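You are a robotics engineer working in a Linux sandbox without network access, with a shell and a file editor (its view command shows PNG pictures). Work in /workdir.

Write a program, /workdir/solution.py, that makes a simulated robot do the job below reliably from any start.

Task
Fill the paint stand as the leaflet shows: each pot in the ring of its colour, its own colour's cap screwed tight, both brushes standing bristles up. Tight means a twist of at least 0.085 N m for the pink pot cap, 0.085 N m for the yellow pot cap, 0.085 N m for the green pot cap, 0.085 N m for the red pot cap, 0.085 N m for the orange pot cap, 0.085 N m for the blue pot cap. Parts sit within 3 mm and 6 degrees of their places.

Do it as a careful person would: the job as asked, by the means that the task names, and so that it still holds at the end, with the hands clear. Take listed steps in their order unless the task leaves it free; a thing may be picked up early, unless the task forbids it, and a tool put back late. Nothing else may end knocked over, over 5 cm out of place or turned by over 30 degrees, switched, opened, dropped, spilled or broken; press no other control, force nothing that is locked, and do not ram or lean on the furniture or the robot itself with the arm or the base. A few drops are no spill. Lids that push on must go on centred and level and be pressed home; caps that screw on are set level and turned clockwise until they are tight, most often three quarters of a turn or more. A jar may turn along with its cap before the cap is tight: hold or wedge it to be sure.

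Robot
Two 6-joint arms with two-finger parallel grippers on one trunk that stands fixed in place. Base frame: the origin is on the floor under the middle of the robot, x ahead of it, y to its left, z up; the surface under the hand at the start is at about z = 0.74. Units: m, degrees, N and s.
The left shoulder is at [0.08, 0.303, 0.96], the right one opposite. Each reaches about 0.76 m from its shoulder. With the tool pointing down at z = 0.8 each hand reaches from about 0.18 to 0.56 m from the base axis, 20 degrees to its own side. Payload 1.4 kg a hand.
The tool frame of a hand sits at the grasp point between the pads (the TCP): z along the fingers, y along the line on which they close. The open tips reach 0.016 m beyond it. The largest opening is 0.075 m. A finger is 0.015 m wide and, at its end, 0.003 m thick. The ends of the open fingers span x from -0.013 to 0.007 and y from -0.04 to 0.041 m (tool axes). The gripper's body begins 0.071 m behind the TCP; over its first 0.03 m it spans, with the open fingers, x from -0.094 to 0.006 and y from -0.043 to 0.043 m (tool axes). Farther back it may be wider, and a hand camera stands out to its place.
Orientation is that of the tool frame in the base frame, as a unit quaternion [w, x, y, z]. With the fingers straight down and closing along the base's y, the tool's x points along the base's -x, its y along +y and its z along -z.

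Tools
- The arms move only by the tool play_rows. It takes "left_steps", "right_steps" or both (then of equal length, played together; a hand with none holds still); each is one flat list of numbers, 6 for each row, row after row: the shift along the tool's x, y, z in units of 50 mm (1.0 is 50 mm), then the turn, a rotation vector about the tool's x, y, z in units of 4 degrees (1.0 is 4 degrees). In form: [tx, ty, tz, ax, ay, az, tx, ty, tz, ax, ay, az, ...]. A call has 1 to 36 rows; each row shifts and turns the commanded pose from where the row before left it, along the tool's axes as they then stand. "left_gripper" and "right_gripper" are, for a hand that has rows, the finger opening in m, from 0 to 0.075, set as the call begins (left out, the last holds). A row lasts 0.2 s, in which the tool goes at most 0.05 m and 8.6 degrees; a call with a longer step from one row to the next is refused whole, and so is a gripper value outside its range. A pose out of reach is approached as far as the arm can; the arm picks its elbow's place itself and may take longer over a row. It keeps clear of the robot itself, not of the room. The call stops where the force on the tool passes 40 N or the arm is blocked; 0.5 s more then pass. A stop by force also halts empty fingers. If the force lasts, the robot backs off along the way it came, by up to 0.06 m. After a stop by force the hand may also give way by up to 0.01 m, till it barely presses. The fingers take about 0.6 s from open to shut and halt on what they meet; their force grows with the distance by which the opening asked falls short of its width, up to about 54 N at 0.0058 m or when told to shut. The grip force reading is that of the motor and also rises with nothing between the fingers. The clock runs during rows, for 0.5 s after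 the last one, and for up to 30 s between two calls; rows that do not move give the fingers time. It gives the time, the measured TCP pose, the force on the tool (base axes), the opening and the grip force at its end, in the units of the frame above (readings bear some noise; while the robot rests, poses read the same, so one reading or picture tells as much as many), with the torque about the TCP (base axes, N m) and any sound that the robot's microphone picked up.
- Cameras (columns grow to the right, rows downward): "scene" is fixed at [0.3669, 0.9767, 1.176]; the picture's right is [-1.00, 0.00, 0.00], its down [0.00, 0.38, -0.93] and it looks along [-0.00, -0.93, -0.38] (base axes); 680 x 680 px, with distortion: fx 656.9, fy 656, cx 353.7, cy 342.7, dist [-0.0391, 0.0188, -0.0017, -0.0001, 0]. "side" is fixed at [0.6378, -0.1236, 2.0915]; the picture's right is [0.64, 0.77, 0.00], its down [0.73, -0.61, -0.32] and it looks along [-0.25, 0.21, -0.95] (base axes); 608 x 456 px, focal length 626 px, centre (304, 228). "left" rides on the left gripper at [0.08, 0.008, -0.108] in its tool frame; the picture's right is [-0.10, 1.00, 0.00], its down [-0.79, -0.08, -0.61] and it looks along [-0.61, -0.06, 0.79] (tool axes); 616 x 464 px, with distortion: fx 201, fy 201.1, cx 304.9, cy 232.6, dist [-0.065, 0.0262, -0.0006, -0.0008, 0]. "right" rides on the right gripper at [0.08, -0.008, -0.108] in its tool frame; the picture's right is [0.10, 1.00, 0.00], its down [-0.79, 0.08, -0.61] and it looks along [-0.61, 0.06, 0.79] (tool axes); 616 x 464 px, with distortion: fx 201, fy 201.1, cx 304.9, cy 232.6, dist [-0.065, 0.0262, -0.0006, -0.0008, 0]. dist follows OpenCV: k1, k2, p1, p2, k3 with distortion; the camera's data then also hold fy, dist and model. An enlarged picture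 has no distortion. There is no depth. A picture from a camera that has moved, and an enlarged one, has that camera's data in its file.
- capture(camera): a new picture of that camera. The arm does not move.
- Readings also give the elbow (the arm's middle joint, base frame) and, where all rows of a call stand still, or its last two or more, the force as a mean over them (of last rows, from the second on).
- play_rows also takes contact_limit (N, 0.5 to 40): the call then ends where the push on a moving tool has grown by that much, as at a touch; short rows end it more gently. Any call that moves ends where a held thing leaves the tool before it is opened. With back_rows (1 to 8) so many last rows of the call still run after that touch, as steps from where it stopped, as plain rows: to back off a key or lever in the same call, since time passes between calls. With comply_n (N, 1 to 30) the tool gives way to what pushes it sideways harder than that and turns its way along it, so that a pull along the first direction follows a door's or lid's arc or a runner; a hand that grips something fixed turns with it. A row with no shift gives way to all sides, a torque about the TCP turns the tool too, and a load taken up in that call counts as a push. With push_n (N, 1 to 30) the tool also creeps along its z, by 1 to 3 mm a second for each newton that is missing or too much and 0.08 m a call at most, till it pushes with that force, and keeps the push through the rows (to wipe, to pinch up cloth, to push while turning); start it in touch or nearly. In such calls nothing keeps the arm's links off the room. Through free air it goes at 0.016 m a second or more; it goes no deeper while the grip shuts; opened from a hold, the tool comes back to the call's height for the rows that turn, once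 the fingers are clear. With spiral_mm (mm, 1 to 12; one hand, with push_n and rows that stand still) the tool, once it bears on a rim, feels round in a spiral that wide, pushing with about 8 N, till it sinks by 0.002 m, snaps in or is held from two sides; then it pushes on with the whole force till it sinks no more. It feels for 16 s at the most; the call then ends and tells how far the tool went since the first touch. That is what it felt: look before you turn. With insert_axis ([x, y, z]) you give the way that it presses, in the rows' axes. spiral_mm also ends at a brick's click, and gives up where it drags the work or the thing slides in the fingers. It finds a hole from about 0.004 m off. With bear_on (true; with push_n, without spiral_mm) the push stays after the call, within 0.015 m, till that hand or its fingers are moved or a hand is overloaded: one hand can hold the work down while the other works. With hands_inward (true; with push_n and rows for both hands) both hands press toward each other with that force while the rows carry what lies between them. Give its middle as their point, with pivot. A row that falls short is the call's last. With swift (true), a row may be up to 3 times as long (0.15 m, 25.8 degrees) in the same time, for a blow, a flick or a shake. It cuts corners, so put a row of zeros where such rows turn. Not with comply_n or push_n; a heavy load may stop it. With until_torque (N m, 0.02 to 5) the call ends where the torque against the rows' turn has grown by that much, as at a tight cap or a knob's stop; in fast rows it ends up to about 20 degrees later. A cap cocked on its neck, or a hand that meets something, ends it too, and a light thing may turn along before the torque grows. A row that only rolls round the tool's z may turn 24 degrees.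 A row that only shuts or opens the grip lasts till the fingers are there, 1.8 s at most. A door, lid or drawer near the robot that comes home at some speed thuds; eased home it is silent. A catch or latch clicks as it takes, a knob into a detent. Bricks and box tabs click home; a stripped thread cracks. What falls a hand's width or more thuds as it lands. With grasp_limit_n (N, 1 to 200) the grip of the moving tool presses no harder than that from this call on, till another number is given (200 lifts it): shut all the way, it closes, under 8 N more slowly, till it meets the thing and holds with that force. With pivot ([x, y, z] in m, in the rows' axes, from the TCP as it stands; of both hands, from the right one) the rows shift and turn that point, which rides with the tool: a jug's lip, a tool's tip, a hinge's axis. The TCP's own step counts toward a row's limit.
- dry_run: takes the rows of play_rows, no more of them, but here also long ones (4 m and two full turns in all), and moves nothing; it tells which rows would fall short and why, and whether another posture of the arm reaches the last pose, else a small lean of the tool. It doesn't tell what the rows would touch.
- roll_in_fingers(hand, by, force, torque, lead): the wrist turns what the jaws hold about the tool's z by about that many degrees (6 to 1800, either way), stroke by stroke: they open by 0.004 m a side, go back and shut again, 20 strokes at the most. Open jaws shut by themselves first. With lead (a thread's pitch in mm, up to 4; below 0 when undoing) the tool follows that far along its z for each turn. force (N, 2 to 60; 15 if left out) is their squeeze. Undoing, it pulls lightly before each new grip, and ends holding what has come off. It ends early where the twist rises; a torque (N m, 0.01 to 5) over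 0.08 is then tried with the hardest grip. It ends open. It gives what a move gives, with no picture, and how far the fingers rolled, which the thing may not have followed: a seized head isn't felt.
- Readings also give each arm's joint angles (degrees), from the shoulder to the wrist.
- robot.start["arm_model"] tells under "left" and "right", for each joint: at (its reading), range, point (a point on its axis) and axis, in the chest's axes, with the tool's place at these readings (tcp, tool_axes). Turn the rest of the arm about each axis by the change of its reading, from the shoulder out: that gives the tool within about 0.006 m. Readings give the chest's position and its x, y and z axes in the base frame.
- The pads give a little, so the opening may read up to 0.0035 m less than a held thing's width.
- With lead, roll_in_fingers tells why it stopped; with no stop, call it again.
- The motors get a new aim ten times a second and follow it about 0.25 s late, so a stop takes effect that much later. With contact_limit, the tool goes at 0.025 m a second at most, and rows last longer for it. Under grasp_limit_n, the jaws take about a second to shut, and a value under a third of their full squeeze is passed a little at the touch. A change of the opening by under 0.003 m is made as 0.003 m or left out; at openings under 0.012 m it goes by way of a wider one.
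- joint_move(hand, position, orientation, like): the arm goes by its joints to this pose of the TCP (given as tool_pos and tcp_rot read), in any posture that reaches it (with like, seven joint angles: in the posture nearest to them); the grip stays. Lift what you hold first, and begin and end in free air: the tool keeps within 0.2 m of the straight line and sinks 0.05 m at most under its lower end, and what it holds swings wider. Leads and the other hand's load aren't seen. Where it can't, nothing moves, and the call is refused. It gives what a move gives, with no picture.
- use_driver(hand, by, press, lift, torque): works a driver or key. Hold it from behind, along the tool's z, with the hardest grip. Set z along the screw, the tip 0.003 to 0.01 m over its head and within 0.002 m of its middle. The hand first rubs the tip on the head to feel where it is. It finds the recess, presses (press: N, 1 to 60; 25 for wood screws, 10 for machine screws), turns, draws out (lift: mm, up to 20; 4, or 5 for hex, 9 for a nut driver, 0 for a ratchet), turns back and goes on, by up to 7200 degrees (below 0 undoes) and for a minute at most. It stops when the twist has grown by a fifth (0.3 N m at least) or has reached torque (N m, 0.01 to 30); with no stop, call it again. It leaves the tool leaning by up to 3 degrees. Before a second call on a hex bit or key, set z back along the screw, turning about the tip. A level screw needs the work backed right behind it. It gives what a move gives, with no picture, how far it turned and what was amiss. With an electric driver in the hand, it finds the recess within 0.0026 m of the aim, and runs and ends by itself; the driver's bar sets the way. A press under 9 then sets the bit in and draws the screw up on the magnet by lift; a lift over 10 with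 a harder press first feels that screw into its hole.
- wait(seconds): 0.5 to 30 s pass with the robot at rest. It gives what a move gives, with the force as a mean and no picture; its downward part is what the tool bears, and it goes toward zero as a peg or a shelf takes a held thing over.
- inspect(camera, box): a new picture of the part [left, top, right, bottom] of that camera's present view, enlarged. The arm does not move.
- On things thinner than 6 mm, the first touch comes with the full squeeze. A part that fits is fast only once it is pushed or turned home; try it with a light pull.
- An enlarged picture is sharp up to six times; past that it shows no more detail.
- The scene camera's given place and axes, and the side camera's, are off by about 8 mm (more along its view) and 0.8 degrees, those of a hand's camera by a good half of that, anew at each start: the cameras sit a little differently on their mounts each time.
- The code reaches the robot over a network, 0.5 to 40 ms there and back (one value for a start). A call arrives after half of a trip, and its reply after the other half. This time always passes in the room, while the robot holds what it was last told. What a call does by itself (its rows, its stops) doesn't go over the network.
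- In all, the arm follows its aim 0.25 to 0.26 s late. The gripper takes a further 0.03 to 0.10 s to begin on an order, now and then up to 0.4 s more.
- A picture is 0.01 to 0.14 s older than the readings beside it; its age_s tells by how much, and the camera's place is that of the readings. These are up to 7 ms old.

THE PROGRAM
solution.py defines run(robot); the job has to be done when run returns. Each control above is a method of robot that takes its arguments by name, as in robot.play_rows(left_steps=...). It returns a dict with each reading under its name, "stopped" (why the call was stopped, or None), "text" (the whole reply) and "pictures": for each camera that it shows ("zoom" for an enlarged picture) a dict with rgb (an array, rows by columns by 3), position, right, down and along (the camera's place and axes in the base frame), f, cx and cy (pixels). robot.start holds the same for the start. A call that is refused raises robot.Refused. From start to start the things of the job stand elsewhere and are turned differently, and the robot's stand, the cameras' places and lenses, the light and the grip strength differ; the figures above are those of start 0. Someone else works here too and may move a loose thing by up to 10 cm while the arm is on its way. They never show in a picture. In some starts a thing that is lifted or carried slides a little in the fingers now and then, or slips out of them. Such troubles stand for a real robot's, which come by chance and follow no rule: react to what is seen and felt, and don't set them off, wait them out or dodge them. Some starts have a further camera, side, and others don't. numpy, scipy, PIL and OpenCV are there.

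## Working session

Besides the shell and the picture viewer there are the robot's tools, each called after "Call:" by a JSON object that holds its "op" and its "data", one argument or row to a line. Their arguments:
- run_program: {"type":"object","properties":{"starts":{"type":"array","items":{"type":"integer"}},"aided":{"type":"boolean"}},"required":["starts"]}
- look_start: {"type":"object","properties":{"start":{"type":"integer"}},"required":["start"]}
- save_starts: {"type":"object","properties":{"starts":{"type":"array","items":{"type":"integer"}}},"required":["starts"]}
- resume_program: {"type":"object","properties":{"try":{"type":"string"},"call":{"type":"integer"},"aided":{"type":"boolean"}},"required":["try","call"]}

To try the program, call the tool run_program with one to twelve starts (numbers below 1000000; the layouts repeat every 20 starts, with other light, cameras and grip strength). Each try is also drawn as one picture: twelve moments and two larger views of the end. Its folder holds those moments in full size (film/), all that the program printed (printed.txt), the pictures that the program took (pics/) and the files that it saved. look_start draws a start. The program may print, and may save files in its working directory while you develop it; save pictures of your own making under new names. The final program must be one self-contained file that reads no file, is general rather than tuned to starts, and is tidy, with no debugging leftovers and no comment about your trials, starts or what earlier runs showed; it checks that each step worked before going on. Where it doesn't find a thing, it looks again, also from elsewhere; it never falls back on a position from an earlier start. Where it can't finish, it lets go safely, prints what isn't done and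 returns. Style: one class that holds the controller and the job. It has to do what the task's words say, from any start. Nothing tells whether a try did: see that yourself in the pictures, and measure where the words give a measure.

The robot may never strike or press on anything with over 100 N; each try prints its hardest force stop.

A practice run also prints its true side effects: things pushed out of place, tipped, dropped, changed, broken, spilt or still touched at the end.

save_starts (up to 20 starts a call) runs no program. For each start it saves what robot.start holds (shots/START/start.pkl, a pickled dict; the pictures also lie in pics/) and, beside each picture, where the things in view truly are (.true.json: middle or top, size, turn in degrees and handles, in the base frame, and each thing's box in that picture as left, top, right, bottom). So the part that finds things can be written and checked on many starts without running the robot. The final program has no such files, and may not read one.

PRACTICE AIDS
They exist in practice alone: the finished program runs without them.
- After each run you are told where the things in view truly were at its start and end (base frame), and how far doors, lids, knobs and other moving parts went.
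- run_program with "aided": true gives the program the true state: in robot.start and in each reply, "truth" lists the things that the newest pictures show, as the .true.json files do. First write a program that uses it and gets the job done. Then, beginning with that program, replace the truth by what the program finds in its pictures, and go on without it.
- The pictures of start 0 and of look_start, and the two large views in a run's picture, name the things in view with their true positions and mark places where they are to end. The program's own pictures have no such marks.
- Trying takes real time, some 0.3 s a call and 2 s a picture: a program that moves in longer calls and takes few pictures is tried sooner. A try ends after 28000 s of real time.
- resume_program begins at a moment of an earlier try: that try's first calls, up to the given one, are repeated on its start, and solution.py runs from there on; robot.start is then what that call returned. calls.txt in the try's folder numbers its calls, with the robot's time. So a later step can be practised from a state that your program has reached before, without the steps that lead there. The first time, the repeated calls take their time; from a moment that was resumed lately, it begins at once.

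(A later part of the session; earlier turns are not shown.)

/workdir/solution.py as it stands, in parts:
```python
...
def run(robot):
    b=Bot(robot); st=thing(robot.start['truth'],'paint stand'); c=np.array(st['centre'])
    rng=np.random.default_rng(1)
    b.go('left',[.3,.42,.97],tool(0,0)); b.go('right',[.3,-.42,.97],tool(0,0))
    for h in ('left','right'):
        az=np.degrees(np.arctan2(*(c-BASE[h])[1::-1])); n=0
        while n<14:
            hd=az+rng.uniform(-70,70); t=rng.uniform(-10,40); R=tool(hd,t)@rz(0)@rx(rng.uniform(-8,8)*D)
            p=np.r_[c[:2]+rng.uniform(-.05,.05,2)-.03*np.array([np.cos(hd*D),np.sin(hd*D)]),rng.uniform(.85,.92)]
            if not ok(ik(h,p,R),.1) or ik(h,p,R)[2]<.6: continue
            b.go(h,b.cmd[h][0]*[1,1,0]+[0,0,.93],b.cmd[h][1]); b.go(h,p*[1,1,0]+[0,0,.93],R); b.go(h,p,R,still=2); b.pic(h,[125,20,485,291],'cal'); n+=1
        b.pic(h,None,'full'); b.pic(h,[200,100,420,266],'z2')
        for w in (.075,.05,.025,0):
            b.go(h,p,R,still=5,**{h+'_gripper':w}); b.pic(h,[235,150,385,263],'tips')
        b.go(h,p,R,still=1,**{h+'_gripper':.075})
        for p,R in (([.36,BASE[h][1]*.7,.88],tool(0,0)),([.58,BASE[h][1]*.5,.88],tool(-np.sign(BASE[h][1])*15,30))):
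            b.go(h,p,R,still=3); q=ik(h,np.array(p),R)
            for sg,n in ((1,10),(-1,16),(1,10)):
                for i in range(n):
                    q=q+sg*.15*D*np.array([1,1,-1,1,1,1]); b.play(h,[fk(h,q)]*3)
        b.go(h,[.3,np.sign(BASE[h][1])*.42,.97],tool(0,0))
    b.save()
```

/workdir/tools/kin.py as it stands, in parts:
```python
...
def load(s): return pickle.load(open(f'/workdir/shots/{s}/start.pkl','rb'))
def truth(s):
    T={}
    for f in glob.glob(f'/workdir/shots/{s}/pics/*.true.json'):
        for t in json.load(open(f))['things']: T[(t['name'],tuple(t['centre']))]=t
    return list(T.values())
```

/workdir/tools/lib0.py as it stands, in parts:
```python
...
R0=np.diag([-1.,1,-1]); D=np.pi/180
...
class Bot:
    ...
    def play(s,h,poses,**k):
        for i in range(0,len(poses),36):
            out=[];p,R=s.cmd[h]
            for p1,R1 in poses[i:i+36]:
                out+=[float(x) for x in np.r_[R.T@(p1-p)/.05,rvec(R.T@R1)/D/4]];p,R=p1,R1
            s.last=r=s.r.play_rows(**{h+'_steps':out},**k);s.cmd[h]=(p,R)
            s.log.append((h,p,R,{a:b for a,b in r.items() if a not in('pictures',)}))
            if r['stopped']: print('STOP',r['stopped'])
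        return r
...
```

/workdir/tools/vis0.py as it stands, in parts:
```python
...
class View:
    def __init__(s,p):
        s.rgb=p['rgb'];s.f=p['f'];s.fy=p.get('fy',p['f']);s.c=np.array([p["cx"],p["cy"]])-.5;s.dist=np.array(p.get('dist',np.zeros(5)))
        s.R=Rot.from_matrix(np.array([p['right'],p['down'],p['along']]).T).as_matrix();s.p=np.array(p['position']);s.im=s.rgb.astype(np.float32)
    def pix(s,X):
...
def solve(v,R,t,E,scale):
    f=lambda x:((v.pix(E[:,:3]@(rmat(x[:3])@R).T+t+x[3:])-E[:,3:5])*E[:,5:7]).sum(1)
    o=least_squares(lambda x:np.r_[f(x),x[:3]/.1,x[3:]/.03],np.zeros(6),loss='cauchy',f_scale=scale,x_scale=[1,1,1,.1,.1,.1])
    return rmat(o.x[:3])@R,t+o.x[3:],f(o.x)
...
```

```bash
mkdir -p /workdir/src; cd /workdir
cat > src/10_geometry.py <<'E'
"""Fills the paint stand in the leaflet's order: six pots, six caps, two brushes."""
from types import SimpleNamespace

import cv2
import numpy as np
from scipy.ndimage import gaussian_filter1d
from scipy.optimize import least_squares
from scipy.spatial.transform import Rotation

DEG = np.pi / 180
MM = 0.001
UP = np.array([0.0, 0.0, 1.0])
HANDS = ("left", "right")

# The arms. Joints: base, shoulder, elbow, wrist pitch, wrist yaw, roll.
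BASE = {"left": np.array([0.06, 0.3, 0.96]), "right": np.array([0.06, -0.3, 0.96])}
SHOULDER, UPPER_ARM, FOREARM, WRIST = 0.02, 0.264, np.array([0.245, 0.0, 0.06]), 0.074
WRIST_TO_TCP = np.array([-0.044, 0.0, -0.1663])
TOOL_DOWN = np.diag([-1.0, 1.0, -1.0])
JOINT_RANGE = np.array([[-148, 148], [-88, 118], [14, 175], [-88, 88], [-88, 88], [-118, 118]]) * DEG
JOINT_LAG = np.array([0.25, 0.55, 0.35, 0.25, 0.38, 0.28]) * DEG
TIP_CORNER = np.array([0.005, 0.0015, 0.016])

# The stand, in its own frame: the origin is the middle of its top.
TABLE_Z, TRAY_Z, STAND_Z = 0.74, 0.745, 0.774
WELLS = {"green": (0.064, 0.034), "yellow": (0.0, 0.034), "pink": (-0.064, 0.034),
         "blue": (0.064, -0.034), "orange": (0.0, -0.034), "red": (-0.064, -0.034)}
BRUSH_HOLES = ((0.122, 0.034), (-0.122, 0.034))
RING_OUTER, RING_INNER = 24.55 * MM, 18.1 * MM
RING_HUE = {"pink": 47, "yellow": -87, "green": -162, "red": 10, "orange": -37, "blue": 114}


# ---------------------------------------------------------------- geometry

def rot_x(a):
    c, s = np.cos(a), np.sin(a)
    return np.array([[1, 0, 0], [0, c, -s], [0, s, c]])


def rot_y(a):
    c, s = np.cos(a), np.sin(a)
    return np.array([[c, 0, s], [0, 1, 0], [-s, 0, c]])


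def rot_z(a):
    c, s = np.cos(a), np.sin(a)
    return np.array([[c, -s, 0], [s, c, 0], [0, 0, 1]])


def rot(vector):
    return cv2.Rodrigues(np.asarray(vector, float))[0]


def rotvec(matrix):
    return Rotation.from_matrix(matrix).as_rotvec()


def norm(v):
    return np.linalg.norm(v, axis=-1)


def unit(v):
    return v / (norm(v)[..., None] + 1e-12)


def wrap(angle):
    return (angle + np.pi) % (2 * np.pi) - np.pi


def align(a, b):
    """The smallest rotation that takes the direction a to the direction b."""
    axis = np.cross(a, b)
    return rot(unit(axis) * np.arctan2(norm(axis), a @ b))


def tool(heading, tilt):
    """Fingers closing level, facing along heading, tilted forward from straight down."""
    return rot_z(heading) @ rot_y(-tilt) @ TOOL_DOWN


def bearing(hand, point):
    return np.arctan2(point[1] - BASE[hand][1], point[0] - BASE[hand][0])


def forward(hand, q):
    """The tool's place and axes, with a point on each joint's axis and that axis."""
    turret = rot_z(q[0])
    shoulder = BASE[hand] + turret[:, 0] * SHOULDER
    elbow = shoulder + (turret @ rot_y(q[1]))[:, 2] * UPPER_ARM
    knuckle = elbow + turret @ rot_y(q[1] + q[2] - np.pi / 2) @ FOREARM
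    pitched = turret @ rot_y(q[1] + q[2] + q[3] - np.pi)
    wrist = knuckle - pitched[:, 2] * WRIST
    flange = pitched @ rot_x(q[4]) @ rot_z(q[5])
    points = np.array([BASE[hand], shoulder, elbow, knuckle, wrist, wrist])
    axes = np.array([UP, turret[:, 1], turret[:, 1], turret[:, 1], pitched[:, 0], flange[:, 2]])
    return wrist + flange @ WRIST_TO_TCP, flange @ TOOL_DOWN, points, axes


def jacobian(hand, q):
    p, _, points, axes = forward(hand, q)
    return np.vstack([np.cross(axes, p - points).T, axes.T])


def inverse(hand, p, R, margin=0.0):
    """The joint angles for a tool pose, or None where the arm cannot take it."""
    flange = R @ TOOL_DOWN
    w = p - flange @ WRIST_TO_TCP - BASE[hand]
    turret = np.arctan2(w[1], w[0])
    n = rot_z(-turret) @ flange
    pitch = np.arctan2(n[0, 2], n[2, 2])
    out, up = np.hypot(w[0], w[1]) + WRIST * np.sin(pitch) - SHOULDER, w[2] + WRIST * np.cos(pitch)
    fore = np.hypot(FOREARM[0], FOREARM[2])
    cosine = (out ** 2 + up ** 2 - UPPER_ARM ** 2 - fore ** 2) / (2 * UPPER_ARM * fore)
    if abs(cosine) > 1:
        return None
    bend = np.arccos(cosine)
    shoulder = np.arctan2(out, up) - np.arctan2(fore * np.sin(bend), UPPER_ARM + fore * cosine)
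    elbow = bend + np.arctan2(FOREARM[2], FOREARM[0])
    q = np.array([turret, shoulder, elbow, pitch + np.pi - shoulder - elbow,
                  -np.arcsin(np.clip(n[1, 2], -1, 1)), np.arctan2(n[1, 0], n[1, 1])])
    inside = (q > JOINT_RANGE[:, 0] + margin) & (q < JOINT_RANGE[:, 1] - margin)
    return q if inside.all() else None


def weight_torques(hand, q):
    """Roughly what the arm's weight asks of each joint, less its usual value (N m)."""
    _, R, points, axes = forward(hand, q)
    centres = np.vstack([(points[1:4] + points[2:5]) / 2, points[4] + R[:, 2] * 0.06])
    moments = np.cross(centres[None] - points[:, None], -9.8 * UP) @ axes[:, :, None]
    masses = np.array([[0, 0, 0, 0], [1.2, 1, 0.45, 1], [0, 1, 0.45, 1], [0, 0, 0.45, 1],
                       [0, 0, 0, 1], [0, 0, 0, 0]])
    return (masses * moments[..., 0]).sum(1) - [0, 9.5, 5, 0.4, 0, 0]


def bent_pose(hand, q, errors):
    """Where the fingers truly are, given joint zeros, sag and a fixed offset of the hand."""
    p, R = forward(hand, q + errors[:6] + errors[6:12] * weight_torques(hand, q))[:2]
    return p + R @ errors[12:15], R @ rot(errors[15:18])


def read_pose(reply, hand):
    w, x, y, z = reply[hand + "_tcp_rot"]
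    return np.array(reply[hand + "_tool_pos"], float), Rotation.from_quat([x, y, z, w]).as_matrix()


def read_joints(reply, hand):
    """The joint readings, sharpened by the finer reading of the tool's pose."""
    q = (np.array(reply[hand + "_joint angles"])[[0, 1, 3, 4, 5, 6]] - [0, 0, 0, 0, 90, 0]) * DEG
    q *= [-1, 1, 1, 1, 1, 1] if hand == "left" else [1, 1, 1, 1, -1, -1]
    (p, R), (p0, R0) = read_pose(reply, hand), forward(hand, q)[:2]
    weights = np.repeat([1 / (0.08 * MM), 1 / (0.06 * DEG)], 3)
    rows = np.vstack([jacobian(hand, q) * weights[:, None], np.eye(6) / (0.035 * DEG)])
    misses = np.r_[np.r_[p - p0, rotvec(R @ R0.T)] * weights, np.zeros(6)]
    return q + np.linalg.lstsq(rows, misses, rcond=None)[0]

E
cat > src/20_vision.py <<'E'

# ---------------------------------------------------------------- pictures

def make_view(picture, p, R):
    """A picture with its lens and the best known place and axes of its camera."""
    return SimpleNamespace(rgb=picture["rgb"].astype(np.float32), p=p, R=R,
                           f=np.array([picture["f"], picture.get("fy", picture["f"])]),
                           centre=np.array([picture["cx"], picture["cy"]]) - 0.5,
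                           dist=np.array(picture.get("dist", np.zeros(5)))[:4])


def pixels(view, points):
    """Pixels of points that are given in the camera's frame."""
    depth = np.maximum(points[..., 2], 1e-3)
    x, y = np.clip(points[..., 0] / depth, -4, 4), np.clip(points[..., 1] / depth, -4, 4)
    k1, k2, p1, p2 = view.dist
    r2 = x * x + y * y
    gain = 1 + k1 * r2 + k2 * r2 * r2
    return np.stack([x * gain + 2 * p1 * x * y + p2 * (r2 + 2 * x * x),
                     y * gain + p1 * (r2 + 2 * y * y) + 2 * p2 * x * y], -1) * view.f + view.centre


def project(view, points):
    return pixels(view, (points - view.p) @ view.R)


def sample(view, uv):
    """The colours at these pixels; black outside the picture."""
    grid = uv.astype(np.float32).reshape(-1, uv.shape[-2], 2)
    return cv2.remap(view.rgb, grid, None, cv2.INTER_LINEAR).reshape(*uv.shape[:-1], 3)


def chroma(rgb):
    """Red and blue over green, as logarithms: brightness drops out, a colour cast is a shift."""
    level = np.log(rgb + 8.0)
    return np.stack([level[..., 0] - level[..., 1], level[..., 2] - level[..., 1]], -1)


def wood_chroma(view):
    rgb = view.rgb[::4, ::4].reshape(-1, 3)
    tints, wood = chroma(rgb[(rgb[:, 1] > 60) & (rgb[:, 0] < 250)]), np.array([0.18, -0.29])
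    for radius in (0.2, 0.12, 0.08):
        near = tints[norm(tints - wood) < radius]
        if len(near) > 100:
            wood = np.median(near, 0)
    return wood


def along_hue(tints, degrees):
    """How far tints go along a hue, and how far they lie beside it."""
    c, s = np.cos(degrees * DEG), np.sin(degrees * DEG)
    return tints @ [c, s], np.abs(tints @ [-s, c])


def circle(count):
    angles = np.arange(count) * 2 * np.pi / count
    return np.stack([np.cos(angles), np.sin(angles), np.zeros(count)], 1)


def find_edges(view, uv, normals, reach, gap, fits):
    """Looks along each normal for the sharpest step whose two sides pass fits(before, after).

    reach and gap are in pixels. Gives each step's distance from uv, NaN where there is none."""
    count, index = len(uv), np.arange(61)[None]
    half = np.broadcast_to(reach + gap, count)[:, None]
    spacing = half / 30
    colours = sample(view, uv[:, None] + ((index - 30) * spacing)[..., None] * normals[:, None])
    side = np.maximum(np.round(np.broadcast_to(gap, count)[:, None] / spacing).astype(int), 1)
    rows = np.arange(count)[:, None]
    before, after = colours[rows, np.clip(index - side, 0, 60)], colours[rows, np.clip(index + side, 0, 60)]
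    valid = fits(before, after) & (index >= side) & (index <= 60 - side)
    valid &= (before.max(-1) > 0) & (after.max(-1) > 0)
    strength = norm(gaussian_filter1d(colours, 1.5, axis=1, order=1)) * valid
    best = strength.argmax(1)[:, None]
    a, b = before[rows, best], after[rows, best]
    share = ((colours - b) * (a - b)).sum(-1) / (((a - b) ** 2).sum(-1) + 1)
    offset = best - side - 30.5 + (share * (np.abs(index - best) <= side)).sum(1, keepdims=True)
    return np.where(strength.max(1) > 0, (offset * spacing)[:, 0], np.nan)


def outline_normals(view, points, tangents, outward):
    """Pixels of outline points (camera frame), their outward normals and the pixels per metre."""
    uv = pixels(view, points)
    along = pixels(view, points + 1e-4 * tangents) - uv
    normals = unit(np.stack([along[:, 1], -along[:, 0]], 1))
    scale = (normals * (pixels(view, points + 1e-4 * outward) - uv)).sum(1) / 1e-4
    return uv, normals * np.sign(scale)[:, None], np.abs(scale)


def ring_mask(rgb, wood, colour):
    along, beside = along_hue(chroma(rgb) - wood, RING_HUE[colour])
    return (along > (0.45 if colour == "blue" else 0.28)) & (beside < 0.45 * along) & (rgb.max(-1) > 45)


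def ring_scores(rgb, wood, colour, step):
    """For a picture of the stand's plane: how much each place looks like that ring's middle."""
    size = int(0.03 / step)
    radius = np.hypot(*np.mgrid[-size:size + 1, -size:size + 1]) * step
    band = (radius > RING_INNER) & (radius < RING_OUTER)
    rest = (radius < RING_INNER - 3 * MM) | ((radius > RING_OUTER + 2 * MM) & (radius < 0.03))
    kernel = (band / band.sum() - rest / rest.sum()).astype(np.float32)
    mask = ring_mask(rgb, wood, colour).astype(np.float32)
    return cv2.filter2D(mask, -1, kernel, borderType=cv2.BORDER_CONSTANT)


def spot_stand(view):
    """The stand's rough place (x, y, turn) and how well its rings match, from any view."""
    step = 2.5 * MM
    xs, ys = np.arange(0.15, 0.85, step), np.arange(-0.4, 0.45, step)
    grid = np.stack([*np.meshgrid(xs, ys), np.full((len(ys), len(xs)), STAND_Z)], -1)
    rgb, wood = sample(view, project(view, grid)), wood_chroma(view)
    scores = {colour: cv2.dilate(np.maximum(ring_scores(rgb, wood, colour, step), 0), np.ones((5, 5)))
              for colour in WELLS}
    best = (0.0, None)
    for turn in np.arange(0, 360, 4) * DEG:
        total = 0
        for colour, well in WELLS.items():
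            shift = np.c_[np.eye(2), -rot_z(turn)[:2, :2] @ well / step]
            total = total + cv2.warpAffine(scores[colour], shift, (len(xs), len(ys)))
        total = cv2.GaussianBlur(total, (0, 0), 1.5)
        row, column = np.unravel_index(total.argmax(), total.shape)
        if total[row, column] > best[0]:
            best = (total[row, column], np.array([xs[column], ys[row], turn]))
    return best


def match_rings(view, R, t, wood):
    """Shifts the stand's pose in the camera's frame till the rings lie on their colours."""
    step = 2 * MM
    x, y = np.meshgrid(np.arange(-70, 71) * step, np.arange(-55, 56) * step)
    grid = np.stack([x, y, 0 * x], -1)
    uv = pixels(view, grid @ R.T + t)
    rgb, model, seen = sample(view, uv), [], []
    for colour, (wx, wy) in WELLS.items():
        scores = ring_scores(rgb, wood, colour, step) * (np.hypot(x - wx, y - wy) < 0.035)
        peak = np.unravel_index(scores.argmax(), scores.shape)
        if scores[peak] > 0.25:
            model.append([wx, wy, 0])
            seen.append(uv[peak])
    if len(model) < 2:
        return R, t

    def misses(d):
        off = pixels(view, model @ (rot(d[:3]) @ R).T + t + d[3:]) - seen
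        return np.r_[off.ravel() * 150 / view.f[0], d[:3] / 0.04, d[3:] / 0.01]

    d = least_squares(misses, np.zeros(6), loss="soft_l1").x
    return rot(d[:3]) @ R, t + d[3:]


def ring_edges(view, R, t, reach, wood):
    """Points of the rings' edges: in the stand's frame, in the picture, and their normals."""
    spokes, found = circle(48), []
    for colour, well in WELLS.items():
        def fits(ring, beyond):
            return (ring_mask(ring, wood, colour) & (norm(chroma(beyond) - wood) < 0.27)
                    & (beyond.sum(-1) > 0.8 * ring.sum(-1)) & (beyond.min(-1) > 25))

        for radius, sign, gap in ((RING_OUTER, 1, 2 * MM), (RING_INNER, -1, MM)):
            model = np.r_[well, 0] + radius * spokes
            points = model @ R.T + t
            uv, normals, scale = outline_normals(view, points, np.cross(UP, spokes) @ R.T, sign * spokes @ R.T)
            offset = find_edges(view, uv, normals, np.clip(reach * scale, 2, 40), np.clip(gap * scale, 1.2, 4), fits)
            keep = ~np.isnan(offset) & (points[:, 2] > 0.02) & (scale > 330)
            found.append(np.c_[model, uv + (offset[:, None] + 0.35) * normals, normals][keep])
    return np.vstack(found)


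def fit_stand(view, place, axes, rough):
    """The stand's pose in the camera's frame, with the fit's information matrix, or None."""
    R, t, wood = view.R.T @ axes, view.R.T @ (place - view.p), wood_chroma(view)
    if rough:
        R, t = match_rings(view, R, t, wood)
    for reach, scale in ((4 * MM, 2.0), (2 * MM, 1.0), (MM, 0.5)):
        edges = ring_edges(view, R, t, reach, wood)
        if len(edges) < 40:
            return None

        def misses(d):
            off = pixels(view, edges[:, :3] @ (rot(d[:3]) @ R).T + t + d[3:]) - edges[:, 3:5]
            return np.r_[(off * edges[:, 5:]).sum(1), d[:3] / 0.05, d[3:] / 0.02]

        fit = least_squares(misses, np.zeros(6), loss="cauchy", f_scale=scale, x_scale=[1, 1, 1, 0.1, 0.1, 0.1])
        R, t = rot(fit.x[:3]) @ R, t + fit.x[3:]
    good = np.abs(fit.fun[:-6]) < 0.8
    if good.sum() < 40 or good.mean() < 0.55:
        return None
    return R, t, fit.jac.T @ fit.jac


def find_tip(view, guess, ahead):
    """The pixel of a fingertip's end near the guess; ahead is the way that the finger points."""
    size = int(view.f[0] * 0.1)
    across = np.array([-ahead[1], ahead[0]])
    a, b = np.mgrid[-size:size + 1, -size:size + 1]
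    rgb = cv2.GaussianBlur(sample(view, guess - a[..., None] * ahead + b[..., None] * across), (0, 0), 0.8)
    level = rgb.max(-1)
    dark = np.percentile(level[-size // 3:], 10)
    light = np.percentile(level[:size], 70)
    mask = cv2.morphologyEx((level < dark + 0.4 * (light - dark)).astype(np.uint8), cv2.MORPH_OPEN, np.ones((5, 5)))
    labels = cv2.connectedComponents(mask)[1]
    if light < 2 * dark or not labels[-1].any():
        return None
    finger = labels == np.bincount(labels[-1][labels[-1] > 0]).argmax()
    top, millimetre = finger.any(1).argmax(), view.f[0] / 145
    columns = np.nonzero(finger[top + 1:top + int(1.5 * millimetre)])[1]
    if top == 0 or not len(columns) or np.ptp(columns) > 6 * millimetre:
        return None
    return guess + (size - top + 0.5) * ahead + (columns.mean() - size) * across

E
cat > src/40_control.py <<'E'

class Setback(Exception):
    """A step did not work and has to be tried again."""


class PaintStandJob:
    """The controller of both arms and the job that it does."""

    def __init__(self, robot):
        self.robot = robot
        self.now = robot.start
        self.aim, self.mount, self.lens = {}, {}, {}
        for hand in HANDS:
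            p, R = self.aim[hand] = read_pose(robot.start, hand)
            picture = robot.start["pictures"][hand]
            axes = Rotation.from_matrix(np.c_[picture["right"], picture["down"], picture["along"]]).as_matrix()
            self.mount[hand] = (R.T @ (picture["position"] - p), R.T @ axes)
            self.lens[hand] = make_view(picture, None, None)
        # What is learnt from the rings: 18 errors of each arm, then the stand's x, y and turn.
        arm = np.r_[[0.5 * DEG] + [1.5 * DEG] * 5, [0, 0.1 * DEG, 0.3 * DEG, 0.3 * DEG, 0.3 * DEG, 0],
                    [4 * MM] * 3, DEG, DEG, 2 * DEG]
        self.state = np.zeros(39)
        self.doubt = np.diag(np.r_[arm, arm, 0.05, 0.05, 0.3] ** 2)

    # ------------------------------------------------------------ where things are

    def errors(self, hand, state=None):
        first = 18 * HANDS.index(hand)
        return (self.state if state is None else state)[first:first + 18]

    def joints(self, hand):
        return read_joints(self.now, hand)

    def pose(self, hand):
        """The true place and axes of the fingers."""
        return bent_pose(hand, self.joints(hand), self.errors(hand))

    def joints_for(self, hand, p, R, margin=1.5 * DEG):
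        """The joint readings at which the fingers truly take this pose, or None."""
        read_p, read_R = p, R
        for _ in range(4):
            q = inverse(hand, read_p, read_R, -10 * DEG)
            if q is None:
                read_p = read_p + 0.01 * unit(BASE[hand] - read_p)
                continue
            true_p, true_R = bent_pose(hand, q, self.errors(hand))
            read_p, read_R = read_p + p - true_p, R @ true_R.T @ read_R
        return None if q is None else inverse(hand, read_p, read_R, margin)

    def stand(self, state=None):
        x, y, turn = (self.state if state is None else state)[36:]
        return np.array([x, y, STAND_Z]), rot_z(turn)

    def on_stand(self, spot, height=0.0):
        place, axes = self.stand()
        return place + axes @ np.r_[spot, height]

    # ------------------------------------------------------------ moving

    def play(self, hand, path, **options):
        """Plays joint positions, one a row."""
        for first in range(0, len(path), 36):
            rows, (p, R) = [], self.aim[hand]
            for q in path[first:first + 36]:
                next_p, next_R = forward(hand, q)[:2]
                rows += [*(R.T @ (next_p - p) / 0.05), *(rotvec(R.T @ next_R) / (4 * DEG))]
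                p, R = next_p, next_R
            self.now = self.robot.play_rows(**{hand + "_steps": [float(v) for v in rows]}, **options)
            self.aim[hand] = (p, R)
            if self.now["stopped"]:
                self.aim[hand] = read_pose(self.now, hand)
                return False
        return True

    def aimed_joints(self, hand):
        q = inverse(hand, *self.aim[hand], -10 * DEG)
        return self.joints(hand) if q is None else q

    def line(self, hand, p, R, speed):
        """Joint positions along the straight way from here to a true pose."""
        start_p, start_R = self.pose(hand)
        turn = rotvec(R @ start_R.T)
        count = int(np.ceil(max(norm(p - start_p) / (0.2 * speed), norm(turn) / (6 * DEG), 1)))
        path = [self.joints_for(hand, start_p + (p - start_p) * s, rot(turn * s) @ start_R)
                for s in np.arange(1, count + 1) / count]
        return None if any(q is None for q in path) else path

    def follow(self, hand, path, rest=1, **options):
        """Follows joint positions, leading each moving joint by what friction holds it back."""
        here = self.joints(hand)
        lead, led = np.clip(self.aimed_joints(hand) - here, -JOINT_LAG, JOINT_LAG), []
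        for q in path:
            moving = np.abs(q - here) > 0.08 * DEG
            lead = np.where(moving, np.sign(q - here) * JOINT_LAG, lead * 0.5)
            here = np.where(moving, q, here)
            led.append(q + lead)
        return self.play(hand, led + led[-1:] * rest, **options)

    def move(self, hand, p, R, speed=0.15, **options):
        path = self.line(hand, p, R, speed)
        if path is None:
            raise Setback(f"the {hand} hand cannot reach {np.round(p, 3)}")
        return self.follow(hand, path, **options)

    def grip(self, hand, opening, force=200, rows=5):
        self.now = self.robot.play_rows(**{hand + "_steps": [0.0] * 6 * rows, hand + "_gripper": opening},
                                        grasp_limit_n=force)
        return self.now[hand + "_width"]

    # ------------------------------------------------------------ looking

    def camera(self, hand):
        (p, R), (offset, axes) = self.pose(hand), self.mount[hand]
        return p + R @ offset, R @ axes

    def look(self, hand, points=None, margin=12):
        """A picture from a hand's camera, enlarged round these points if some are given."""
        p, R = self.camera(hand)
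        if points is None:
            return make_view(self.robot.capture(camera=hand)["pictures"][hand], p, R)
        size = np.array(self.lens[hand].rgb.shape[1::-1])
        uv = np.clip(pixels(self.lens[hand], (np.array(points) - p) @ R), 0, size)
        share = np.clip(((np.ptp(uv, axis=0) + 2 * margin) / size).max(), 1 / 5.5, 0.7)
        corner = np.clip((uv.min(0) + uv.max(0) - share * size) / 2, 0, size * (1 - share))
        box = [int(v) for v in np.r_[corner, corner + share * size]]
        return make_view(self.robot.inspect(camera=hand, box=box)["pictures"]["zoom"], p, R)

    def find_fingertips(self, hand):
        """Finds where the camera truly sits, from the fingertips at several openings."""
        tips = []
        for opening in (0.075, 0.055, 0.035, 0.02):
            width = self.grip(hand, opening, rows=3)
            p, R = self.pose(hand)
            corners = [TIP_CORNER * [1, side, 1] + [0, side * width / 2, 0] for side in (-1, 1)]
            view = self.look(hand, [p + R @ corner for corner in corners], 22)
            for corner in corners:
                guess, behind = project(view, p + np.array([corner, corner - [0, 0, 0.01]]) @ R.T)
                found = find_tip(view, guess, unit(guess - behind))
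                if found is not None:
                    tips.append((view, corner, found))
        offset, axes = self.mount[hand]

        def misses(shift):
            return np.ravel([(pixels(view, (corner - offset - shift) @ axes) - found) * 145 / view.f[0]
                             for view, corner, found in tips])

        if len(tips) < 5:
            return False
        fit = least_squares(misses, np.zeros(3), loss="cauchy", f_scale=0.2, x_scale=MM)
        print("TIPS", hand, fit.x * 1e3, np.round(fit.fun, 2))  #DBG
        if np.sum(norm(fit.fun.reshape(-1, 2)) < 0.5) < 5 or norm(fit.x) > 0.018:
            return False
        self.mount[hand] = (offset + fit.x, axes)
        return True

    def learn(self, hand, view, rough=False):
        """Fits the rings in a view and refines the arm's errors and the stand's place."""
        fit = fit_stand(view, *self.stand(), rough)
        if fit is None:
            return None
        seen_R, seen_t, information = fit
        q, (offset, axes) = self.joints(hand), self.mount[hand]

        def misses(state):
            (p, R), (place, turn) = bent_pose(hand, q, self.errors(hand, state)), self.stand(state)
            return np.r_[rotvec((R @ axes).T @ turn @ seen_R.T), (R @ axes).T @ (place - p - R @ offset) - seen_t]

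        before = state = self.state
        for _ in range(2):
            miss = misses(state)
            slopes = np.array([(misses(state + 1e-6 * e) - miss) / 1e-6 for e in np.eye(39)]).T
            first = 18 * HANDS.index(hand)
            slack = np.c_[slopes[:, first:first + 6] * 0.07 * DEG, slopes[:, first + 12:first + 15] * 0.3 * MM]
            spread = slopes @ self.doubt @ slopes.T + slack @ slack.T + 4 * np.linalg.inv(information)
            gain = self.doubt @ slopes.T @ np.linalg.inv(spread)
            surprise = miss + slopes @ (before - state)
            state = before - gain @ surprise
        print("LEARN", hand, np.round(surprise[:3] / DEG, 2), np.round(surprise[3:] / MM, 1), round(surprise @ np.linalg.solve(spread, surprise), 1), np.round(state[36:] * [1, 1, 1 / DEG], 4))  #DBG
        self.state, self.doubt = state, self.doubt - gain @ slopes @ self.doubt
        view.p, view.R = self.camera(hand)
        return view.p + view.R @ seen_t, view.R @ seen_R

    def look_at_stand(self, hand, rough=False):
        corners = [self.on_stand((x, y)) for x in (-0.09, 0.09) for y in (-0.06, 0.06)]
        return self.learn(hand, self.look(hand, corners), rough)
E
cat > tools/dev.py <<'E'

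# ---- dev harness
import pickle, os, time, sys
np.set_printoptions(precision=4, suppress=True, linewidth=170)
class Spy:
    def __init__(s, robot):
        s.r = robot; s.start = robot.start; s.Refused = robot.Refused; s.n = 0; s.truth = {}; s.log = []
        s.note(robot.start)
    def note(s, r):
        for t in r.get('truth') or []:
            n = t['name']
            if 'brush' in n: n = 'brush%d' % sum(1 for u in r['truth'][:r['truth'].index(t)] if 'brush' in u['name'])
            s.truth[n] = t
    def __getattr__(s, k):
        def f(**a):
            r = getattr(s.r, k)(**a)
            if k != 'dry_run': s.n += 1
            s.note(r); s.log.append((s.n, k, a, {x: y for x, y in r.items() if x != 'pictures'}))
            if r.get('stopped'): print('STOP', s.n, k, r['stopped'])
            if k == 'play_rows':
                extra = [l for l in r['text'].split('\n') if l.split(':')[0] not in r or 'sound' in l or 'heard' in l]
                if extra: print('NOTE', s.n, extra)
            return r
        return f
def keep(job, name):
    os.makedirs('/workdir/ck', exist_ok=True)
    d = {k: v for k, v in job.__dict__.items() if k not in ('robot',) and not callable(v)}
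    pickle.dump((d, job.robot.n, job.robot.truth), open(f'ck_{name}.pkl', 'wb')); print('CHECKPOINT', name, job.robot.n)
def restore(robot, path, cls=None):
    job = object.__new__(cls or PaintStandJob); d, n, truth = pickle.load(open(path, 'rb'))
    job.__dict__.update(d); job.robot = Spy(robot); job.robot.n = n; job.robot.truth = {**truth, **job.robot.truth}; return job
def record(job):
    look = job.look; os.makedirs('views', exist_ok=True)
    def f(hand, *a, **k):
        v = look(hand, *a, **k); d = dict(v.__dict__); d['rgb'] = d['rgb'].astype('u1')
        fr = sys._getframe(1)
        pickle.dump(dict(view=d, hand=hand, pose=job.pose(hand), stand=job.stand(), width=job.now[hand + '_width'], by=fr.f_code.co_name, tag=getattr(job, 'tag', None), truth=dict(job.robot.truth)), open('views/%04d.pkl' % job.robot.n, 'wb'))
        v.n = job.robot.n
        return v
    job.look = f
def show(job, hand, *names):
    r = job.now; p, R = job.pose(hand)
    print(job.robot.n, 'p', p, 'F', r.get(hand + '_mean force', r[hand + '_contact_force']), 'T', r[hand + '_torque'], 'w', r[hand + '_width'], r[hand + '_finger_force'], *[(job.robot.truth[n]['centre'], job.robot.truth[n]['yaw'], job.robot.truth[n]['tilt']) for n in names])
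E
cat > tools/build.sh <<'E'
#!/bin/sh
# build.sh [exp.py]: dev build; without argument the final build
cd /workdir
if [ -n "$1" ]; then cat src/[0-8]*.py tools/dev.py "$1" > solution.py
else cat src/[0-9]*.py | grep -v '#DBG' > solution.py; fi
cat src/[0-8]*.py tools/dev.py > tools/sol.py
python3 -m py_compile solution.py
E
chmod +x tools/build.sh; mkdir -p exp; cat > exp/e1.py <<'E'
def calib(j, hand):
    c = j.stand()[0]; b = bearing(hand, c)
    for dh, tilt, z in ((0, 15, .90), (45, 25, .87), (-45, 25, .87), (0, 35, .86), (20, 5, .88)):
        R = tool(b + dh * DEG, tilt * DEG); p = c * [1, 1, 0] + [0, 0, z] - .03 * np.r_[np.cos(b), np.sin(b), 0]
        while j.joints_for(hand, p, R, 15 * DEG) is None: p = p - .01 * np.r_[np.cos(b), np.sin(b), 0]
        j.move(hand, p, R, rest=2); j.look_at_stand(hand, True)
def park(j, hand):
    j.move(hand, np.array([.3, 1.3 * BASE[hand][1], .96]), tool(0, 0))
def run(robot):
    j = PaintStandJob(Spy(robot)); record(j); T = j.robot.truth
    for h in HANDS: park(j, h); j.find_fingertips(h)
    st = T['paint stand']; print(spot_stand(j.look('left')), spot_stand(j.look('right')))
    j.state[36:] = [*st['centre'][:2], st['yaw'] * DEG]; j.doubt[36:, 36:] = np.diag([.0005, .0005, .005]) ** 2
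    for h in HANDS: calib(j, h); park(j, h)
    keep(j, 'cal')
    h = 'left'
    for col, tilt in (('green', 0), ('yellow', 30), ('blue', 0)):
        n = col + ' paint pot'; c = np.array(T[n]['centre']); R = tool(-20 * DEG if tilt else 0, tilt * DEG); top = c + [0, 0, .018]
        j.tag = n
        j.move(h, top + [0, 0, .08], R); j.grip(h, .055); j.look(h, [top, c], 30)
        j.move(h, top + [0, 0, .03], R, .05); j.look(h, [top, c], 30)
        j.move(h, top + [0, 0, .002], R, .05); j.look(h, [top, c], 30); show(j, h, n)
        j.grip(h, 0, 25, 8); show(j, h, n)
        j.move(h, top + [0, 0, .06], R, .05); p = j.pose(h)[0]; j.look(h, [p, p - [0, 0, .036]], 30); show(j, h, n)
        if col == 'green':
            print(j.robot.inspect(camera='scene', box=[280, 290, 420, 430])['text'])
        w = j.on_stand(WELLS[col]); R = tool(-25 * DEG, tilt * DEG)
        j.move(h, w + [0, 0, .07], R); j.look_at_stand(h); j.move(h, j.on_stand(WELLS[col], .045), R, .05); j.look_at_stand(h); show(j, h, n)
        for k in range(3):
            w = j.on_stand(WELLS[col]); d = (w - T[n]['centre']) * [1, 1, 0]; print('well', w, d * 1e3)
            tgt = j.pose(h)[0] + d
            if norm(d) < .0008: break
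            j.move(h, tgt + [0, 0, .012], R, .05); j.move(h, tgt, R, .03); p = j.pose(h)[0]; j.look(h, [p, p - [0, 0, .05]], 30); show(j, h, n)
        for k in range(9):
            j.move(h, tgt - [0, 0, .003 * (k + 1)], R, .02, rest=2); show(j, h, n)
        j.grip(h, .05); show(j, h, n); p = j.pose(h)[0]; j.look(h, [p, p - [0, 0, .03]], 30)
        j.move(h, tgt + [0, 0, .06], R, .05); j.look_at_stand(h); show(j, h, n)
    park(j, h); keep(j, 'pots')
    h = 'right'; n = 'green pot cap'; c = np.array(T[n]['centre']); R = tool(30 * DEG, 0); j.tag = n
    j.move(h, c + [0, 0, .09], R); j.grip(h, .05); j.look(h, [c], 40); j.move(h, c + [0, 0, .04], R, .05); j.look(h, [c], 40)
    j.move(h, c + [0, 0, .012], R, .03); j.look(h, [c], 40); show(j, h, n); j.grip(h, 0, 25, 8); show(j, h, n)
    j.move(h, c + [0, 0, .09], R, .05); j.look(h, [j.pose(h)[0] - [0, 0, .01]], 40); show(j, h, n)
    keep(j, 'cap')
E
tools/build.sh exp/e1.py
```

```text
(no output)
```

Call:
{"op": "run_program", "data": {
  "starts": [0],
  "aided": true
}}

```text
start 0: the program ran to its end; ended at 189 s after 159 calls; force stops 0; side effects: pot cap green is still touched; picture: runs/005_start0/film.png
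truly, at the start (base frame, m): paint stand middle [0.387, 0.136, 0.757], turned 97.0 degrees; pink paint pot middle [0.472, 0.471, 0.763], turned -38.0 degrees; yellow paint pot middle [0.312, 0.465, 0.763], turned -138.0 degrees; green paint pot middle [0.373, 0.372, 0.763], turned 10.0 degrees; red paint pot middle [0.476, 0.381, 0.763], turned -13.0 degrees; orange paint pot middle [0.316, 0.375, 0.763], turned -113.0 degrees; blue paint pot middle [0.413, 0.476, 0.763], turned -74.0 degrees; chubby brush middle [0.356, -0.199, 0.762], turned -92.0 degrees; chubby brush middle [0.355, -0.245, 0.762], turned -92.0 degrees; pink pot cap middle [0.294, -0.148, 0.751], turned -132.0 degrees; yellow pot cap middle [0.446, -0.153, 0.751], turned -52.0 degrees; green pot cap middle [0.356, -0.096, 0.751], turned -112.0 degrees; red pot cap middle [0.28, -0.094, 0.751], turned -152.0 degrees; orange pot cap middle [0.37, -0.15, 0.751], turned -92.0 degrees; blue pot cap middle [0.432, -0.098, 0.751], turned -72.0 degrees; cap tray middle [0.361, -0.164, 0.75], turned -92.0 degrees
truly, at the end (base frame, m): paint stand middle [0.387, 0.136, 0.757], turned 97.0 degrees; pink paint pot middle [0.472, 0.471, 0.763], turned -38.0 degrees; yellow paint pot middle [0.354, 0.131, 0.779], turned -150.0 degrees; green paint pot middle [0.345, 0.195, 0.779], turned -16.0 degrees; red paint pot middle [0.476, 0.381, 0.763], turned -13.0 degrees; orange paint pot middle [0.316, 0.375, 0.763], turned -113.0 degrees; blue paint pot middle [0.413, 0.204, 0.779], turned -103.0 degrees; chubby brush middle [0.356, -0.199, 0.762], turned -92.0 degrees; chubby brush middle [0.355, -0.245, 0.762], turned -92.0 degrees; pink pot cap middle [0.294, -0.148, 0.751], turned -132.0 degrees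; yellow pot cap middle [0.446, -0.153, 0.751], turned -52.0 degrees; green pot cap middle [0.356, -0.097, 0.826], turned -112.0 degrees; red pot cap middle [0.28, -0.094, 0.751], turned -152.0 degrees; orange pot cap middle [0.37, -0.15, 0.751], turned -92.0 degrees; blue pot cap middle [0.432, -0.098, 0.751], turned -72.0 degrees; cap tray middle [0.361, -0.164, 0.75], turned -92.0 degrees
, -78.0, 0)
LEARN left [ 0.39  0.03 -0.19] [-0.8  0.2  0.9] 13.1 [ 0.3861  0.1363 97.1668]
LEARN left [ 0.47 -0.17  0.01] [-2.5 -0.1  0.2] 21.0 [ 0.3858  0.1364 97.2275]
129 p [0.4112 0.2037 0.8176] F [-0.2, -0.7, 0.6] T [-0.04, 0.05, 0.0] w 0.0301 26.7 ([0.408, 0.203, 0.802], -103.0, 1)
well [0.4115 0.2041 0.774 ] [ 3.4725  1.1441 -0.    ]
132 p [0.4149 0.2036 0.817 ] F [0.1, -0.1, 0.9] T [-0.01, 0.04, 0.04] w 0.0301 25.8 ([0.412, 0.202, 0.801], -103.0, 1)
well [0.4115 0.2041 0.774 ] [-0.5275  2.1441 -0.    ]
135 p [0.4152 0.2051 0.816 ] F [-0.2, 0.1, 0.9] T [0.02, 0.04, 0.01] w 0.0301 26.3 ([0.412, 0.204, 0.8], -103.0, 1)
well [0.4115 0.2041 0.774 ] [-0.5275  0.1441 -0.    ]
136 p [0.414  0.2051 0.8116] F [0.19, -0.33, 1.54] T [-0.04, 0.05, 0.01] w 0.0301 26.1 ([0.411, 0.204, 0.796], -103.0, 1)
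137 p [0.416  0.2045 0.8095] F [-1.13, 0.04, 0.79] T [0.0, 0.04, 0.0] w 0.0301 26.4 ([0.413, 0.203, 0.794], -103.0, 1)
138 p [0.414  0.205  0.8072] F [-1.81, 0.37, 1.5] T [0.0, 0.1, -0.02] w 0.0301 26.4 ([0.411, 0.204, 0.791], -103.0, 1)
139 p [0.4162 0.2045 0.8051] F [-0.36, -0.4, 1.16] T [-0.03, 0.02, 0.0] w 0.0301 25.9 ([0.413, 0.203, 0.789], -103.0, 1)
140 p [0.4155 0.2046 0.8008] F [-0.34, -0.16, 1.48] T [0.04, 0.04, 0.04] w 0.0301 25.7 ([0.413, 0.204, 0.785], -103.0, 1)
141 p [0.4154 0.2044 0.7979] F [0.03, -0.42, 2.17] T [-0.02, 0.02, 0.02] w 0.0301 26.6 ([0.413, 0.204, 0.782], -103.0, 1)
142 p [0.4154 0.2041 0.7953] F [-3.29, 0.96, 1.38] T [-0.02, -0.04, 0.04] w 0.0301 26.6 ([0.413, 0.203, 0.779], -103.0, 1)
143 p [0.416  0.2046 0.7948] F [1.64, -0.93, 4.09] T [0.02, 0.09, 0.03] w 0.0301 25.9 ([0.413, 0.203, 0.779], -103.0, 1)
144 p [0.4157 0.204  0.7945] F [1.3, -0.42, 5.49] T [-0.02, 0.13, 0.06] w 0.0301 26.1 ([0.413, 0.203, 0.779], -103.0, 1)
145 p [0.4156 0.2041 0.79  ] F [0.33, -0.06, 2.67] T [-0.06, 0.08, 0.02] w 0.05 0.1 ([0.413, 0.204, 0.779], -103.0, 0)
LEARN left [ 0.25 -0.05 -0.01] [-1.6  0.1  1.2] 13.8 [ 0.3856  0.1364 97.2583]
148 p [0.4128 0.205  0.8734] F [0.0, -0.3, -2.3] T [0.0, -0.03, 0.0] w 0.05 0.1 ([0.413, 0.204, 0.779], -103.0, 0)
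CHECKPOINT pots 149
156 p [ 0.3559 -0.0967  0.7639] F [-0.3, 0.6, 1.5] T [-0.05, 0.07, -0.01] w 0.05 0.0 ([0.356, -0.096, 0.751], -112.0, 0)
157 p [ 0.3556 -0.0969  0.763 ] F [-1.37, -0.79, 1.89] T [0.0, -0.05, -0.02] w 0.0315 20.7 ([0.356, -0.097, 0.751], -112.0, 0)
159 p [ 0.3548 -0.0965  0.8381] F [0.6, -0.1, -1.7] T [0.06, -0.04, 0.01] w 0.0315 21.2 ([0.356, -0.097, 0.826], -112.0, 0)
CHECKPOINT cap 159
```

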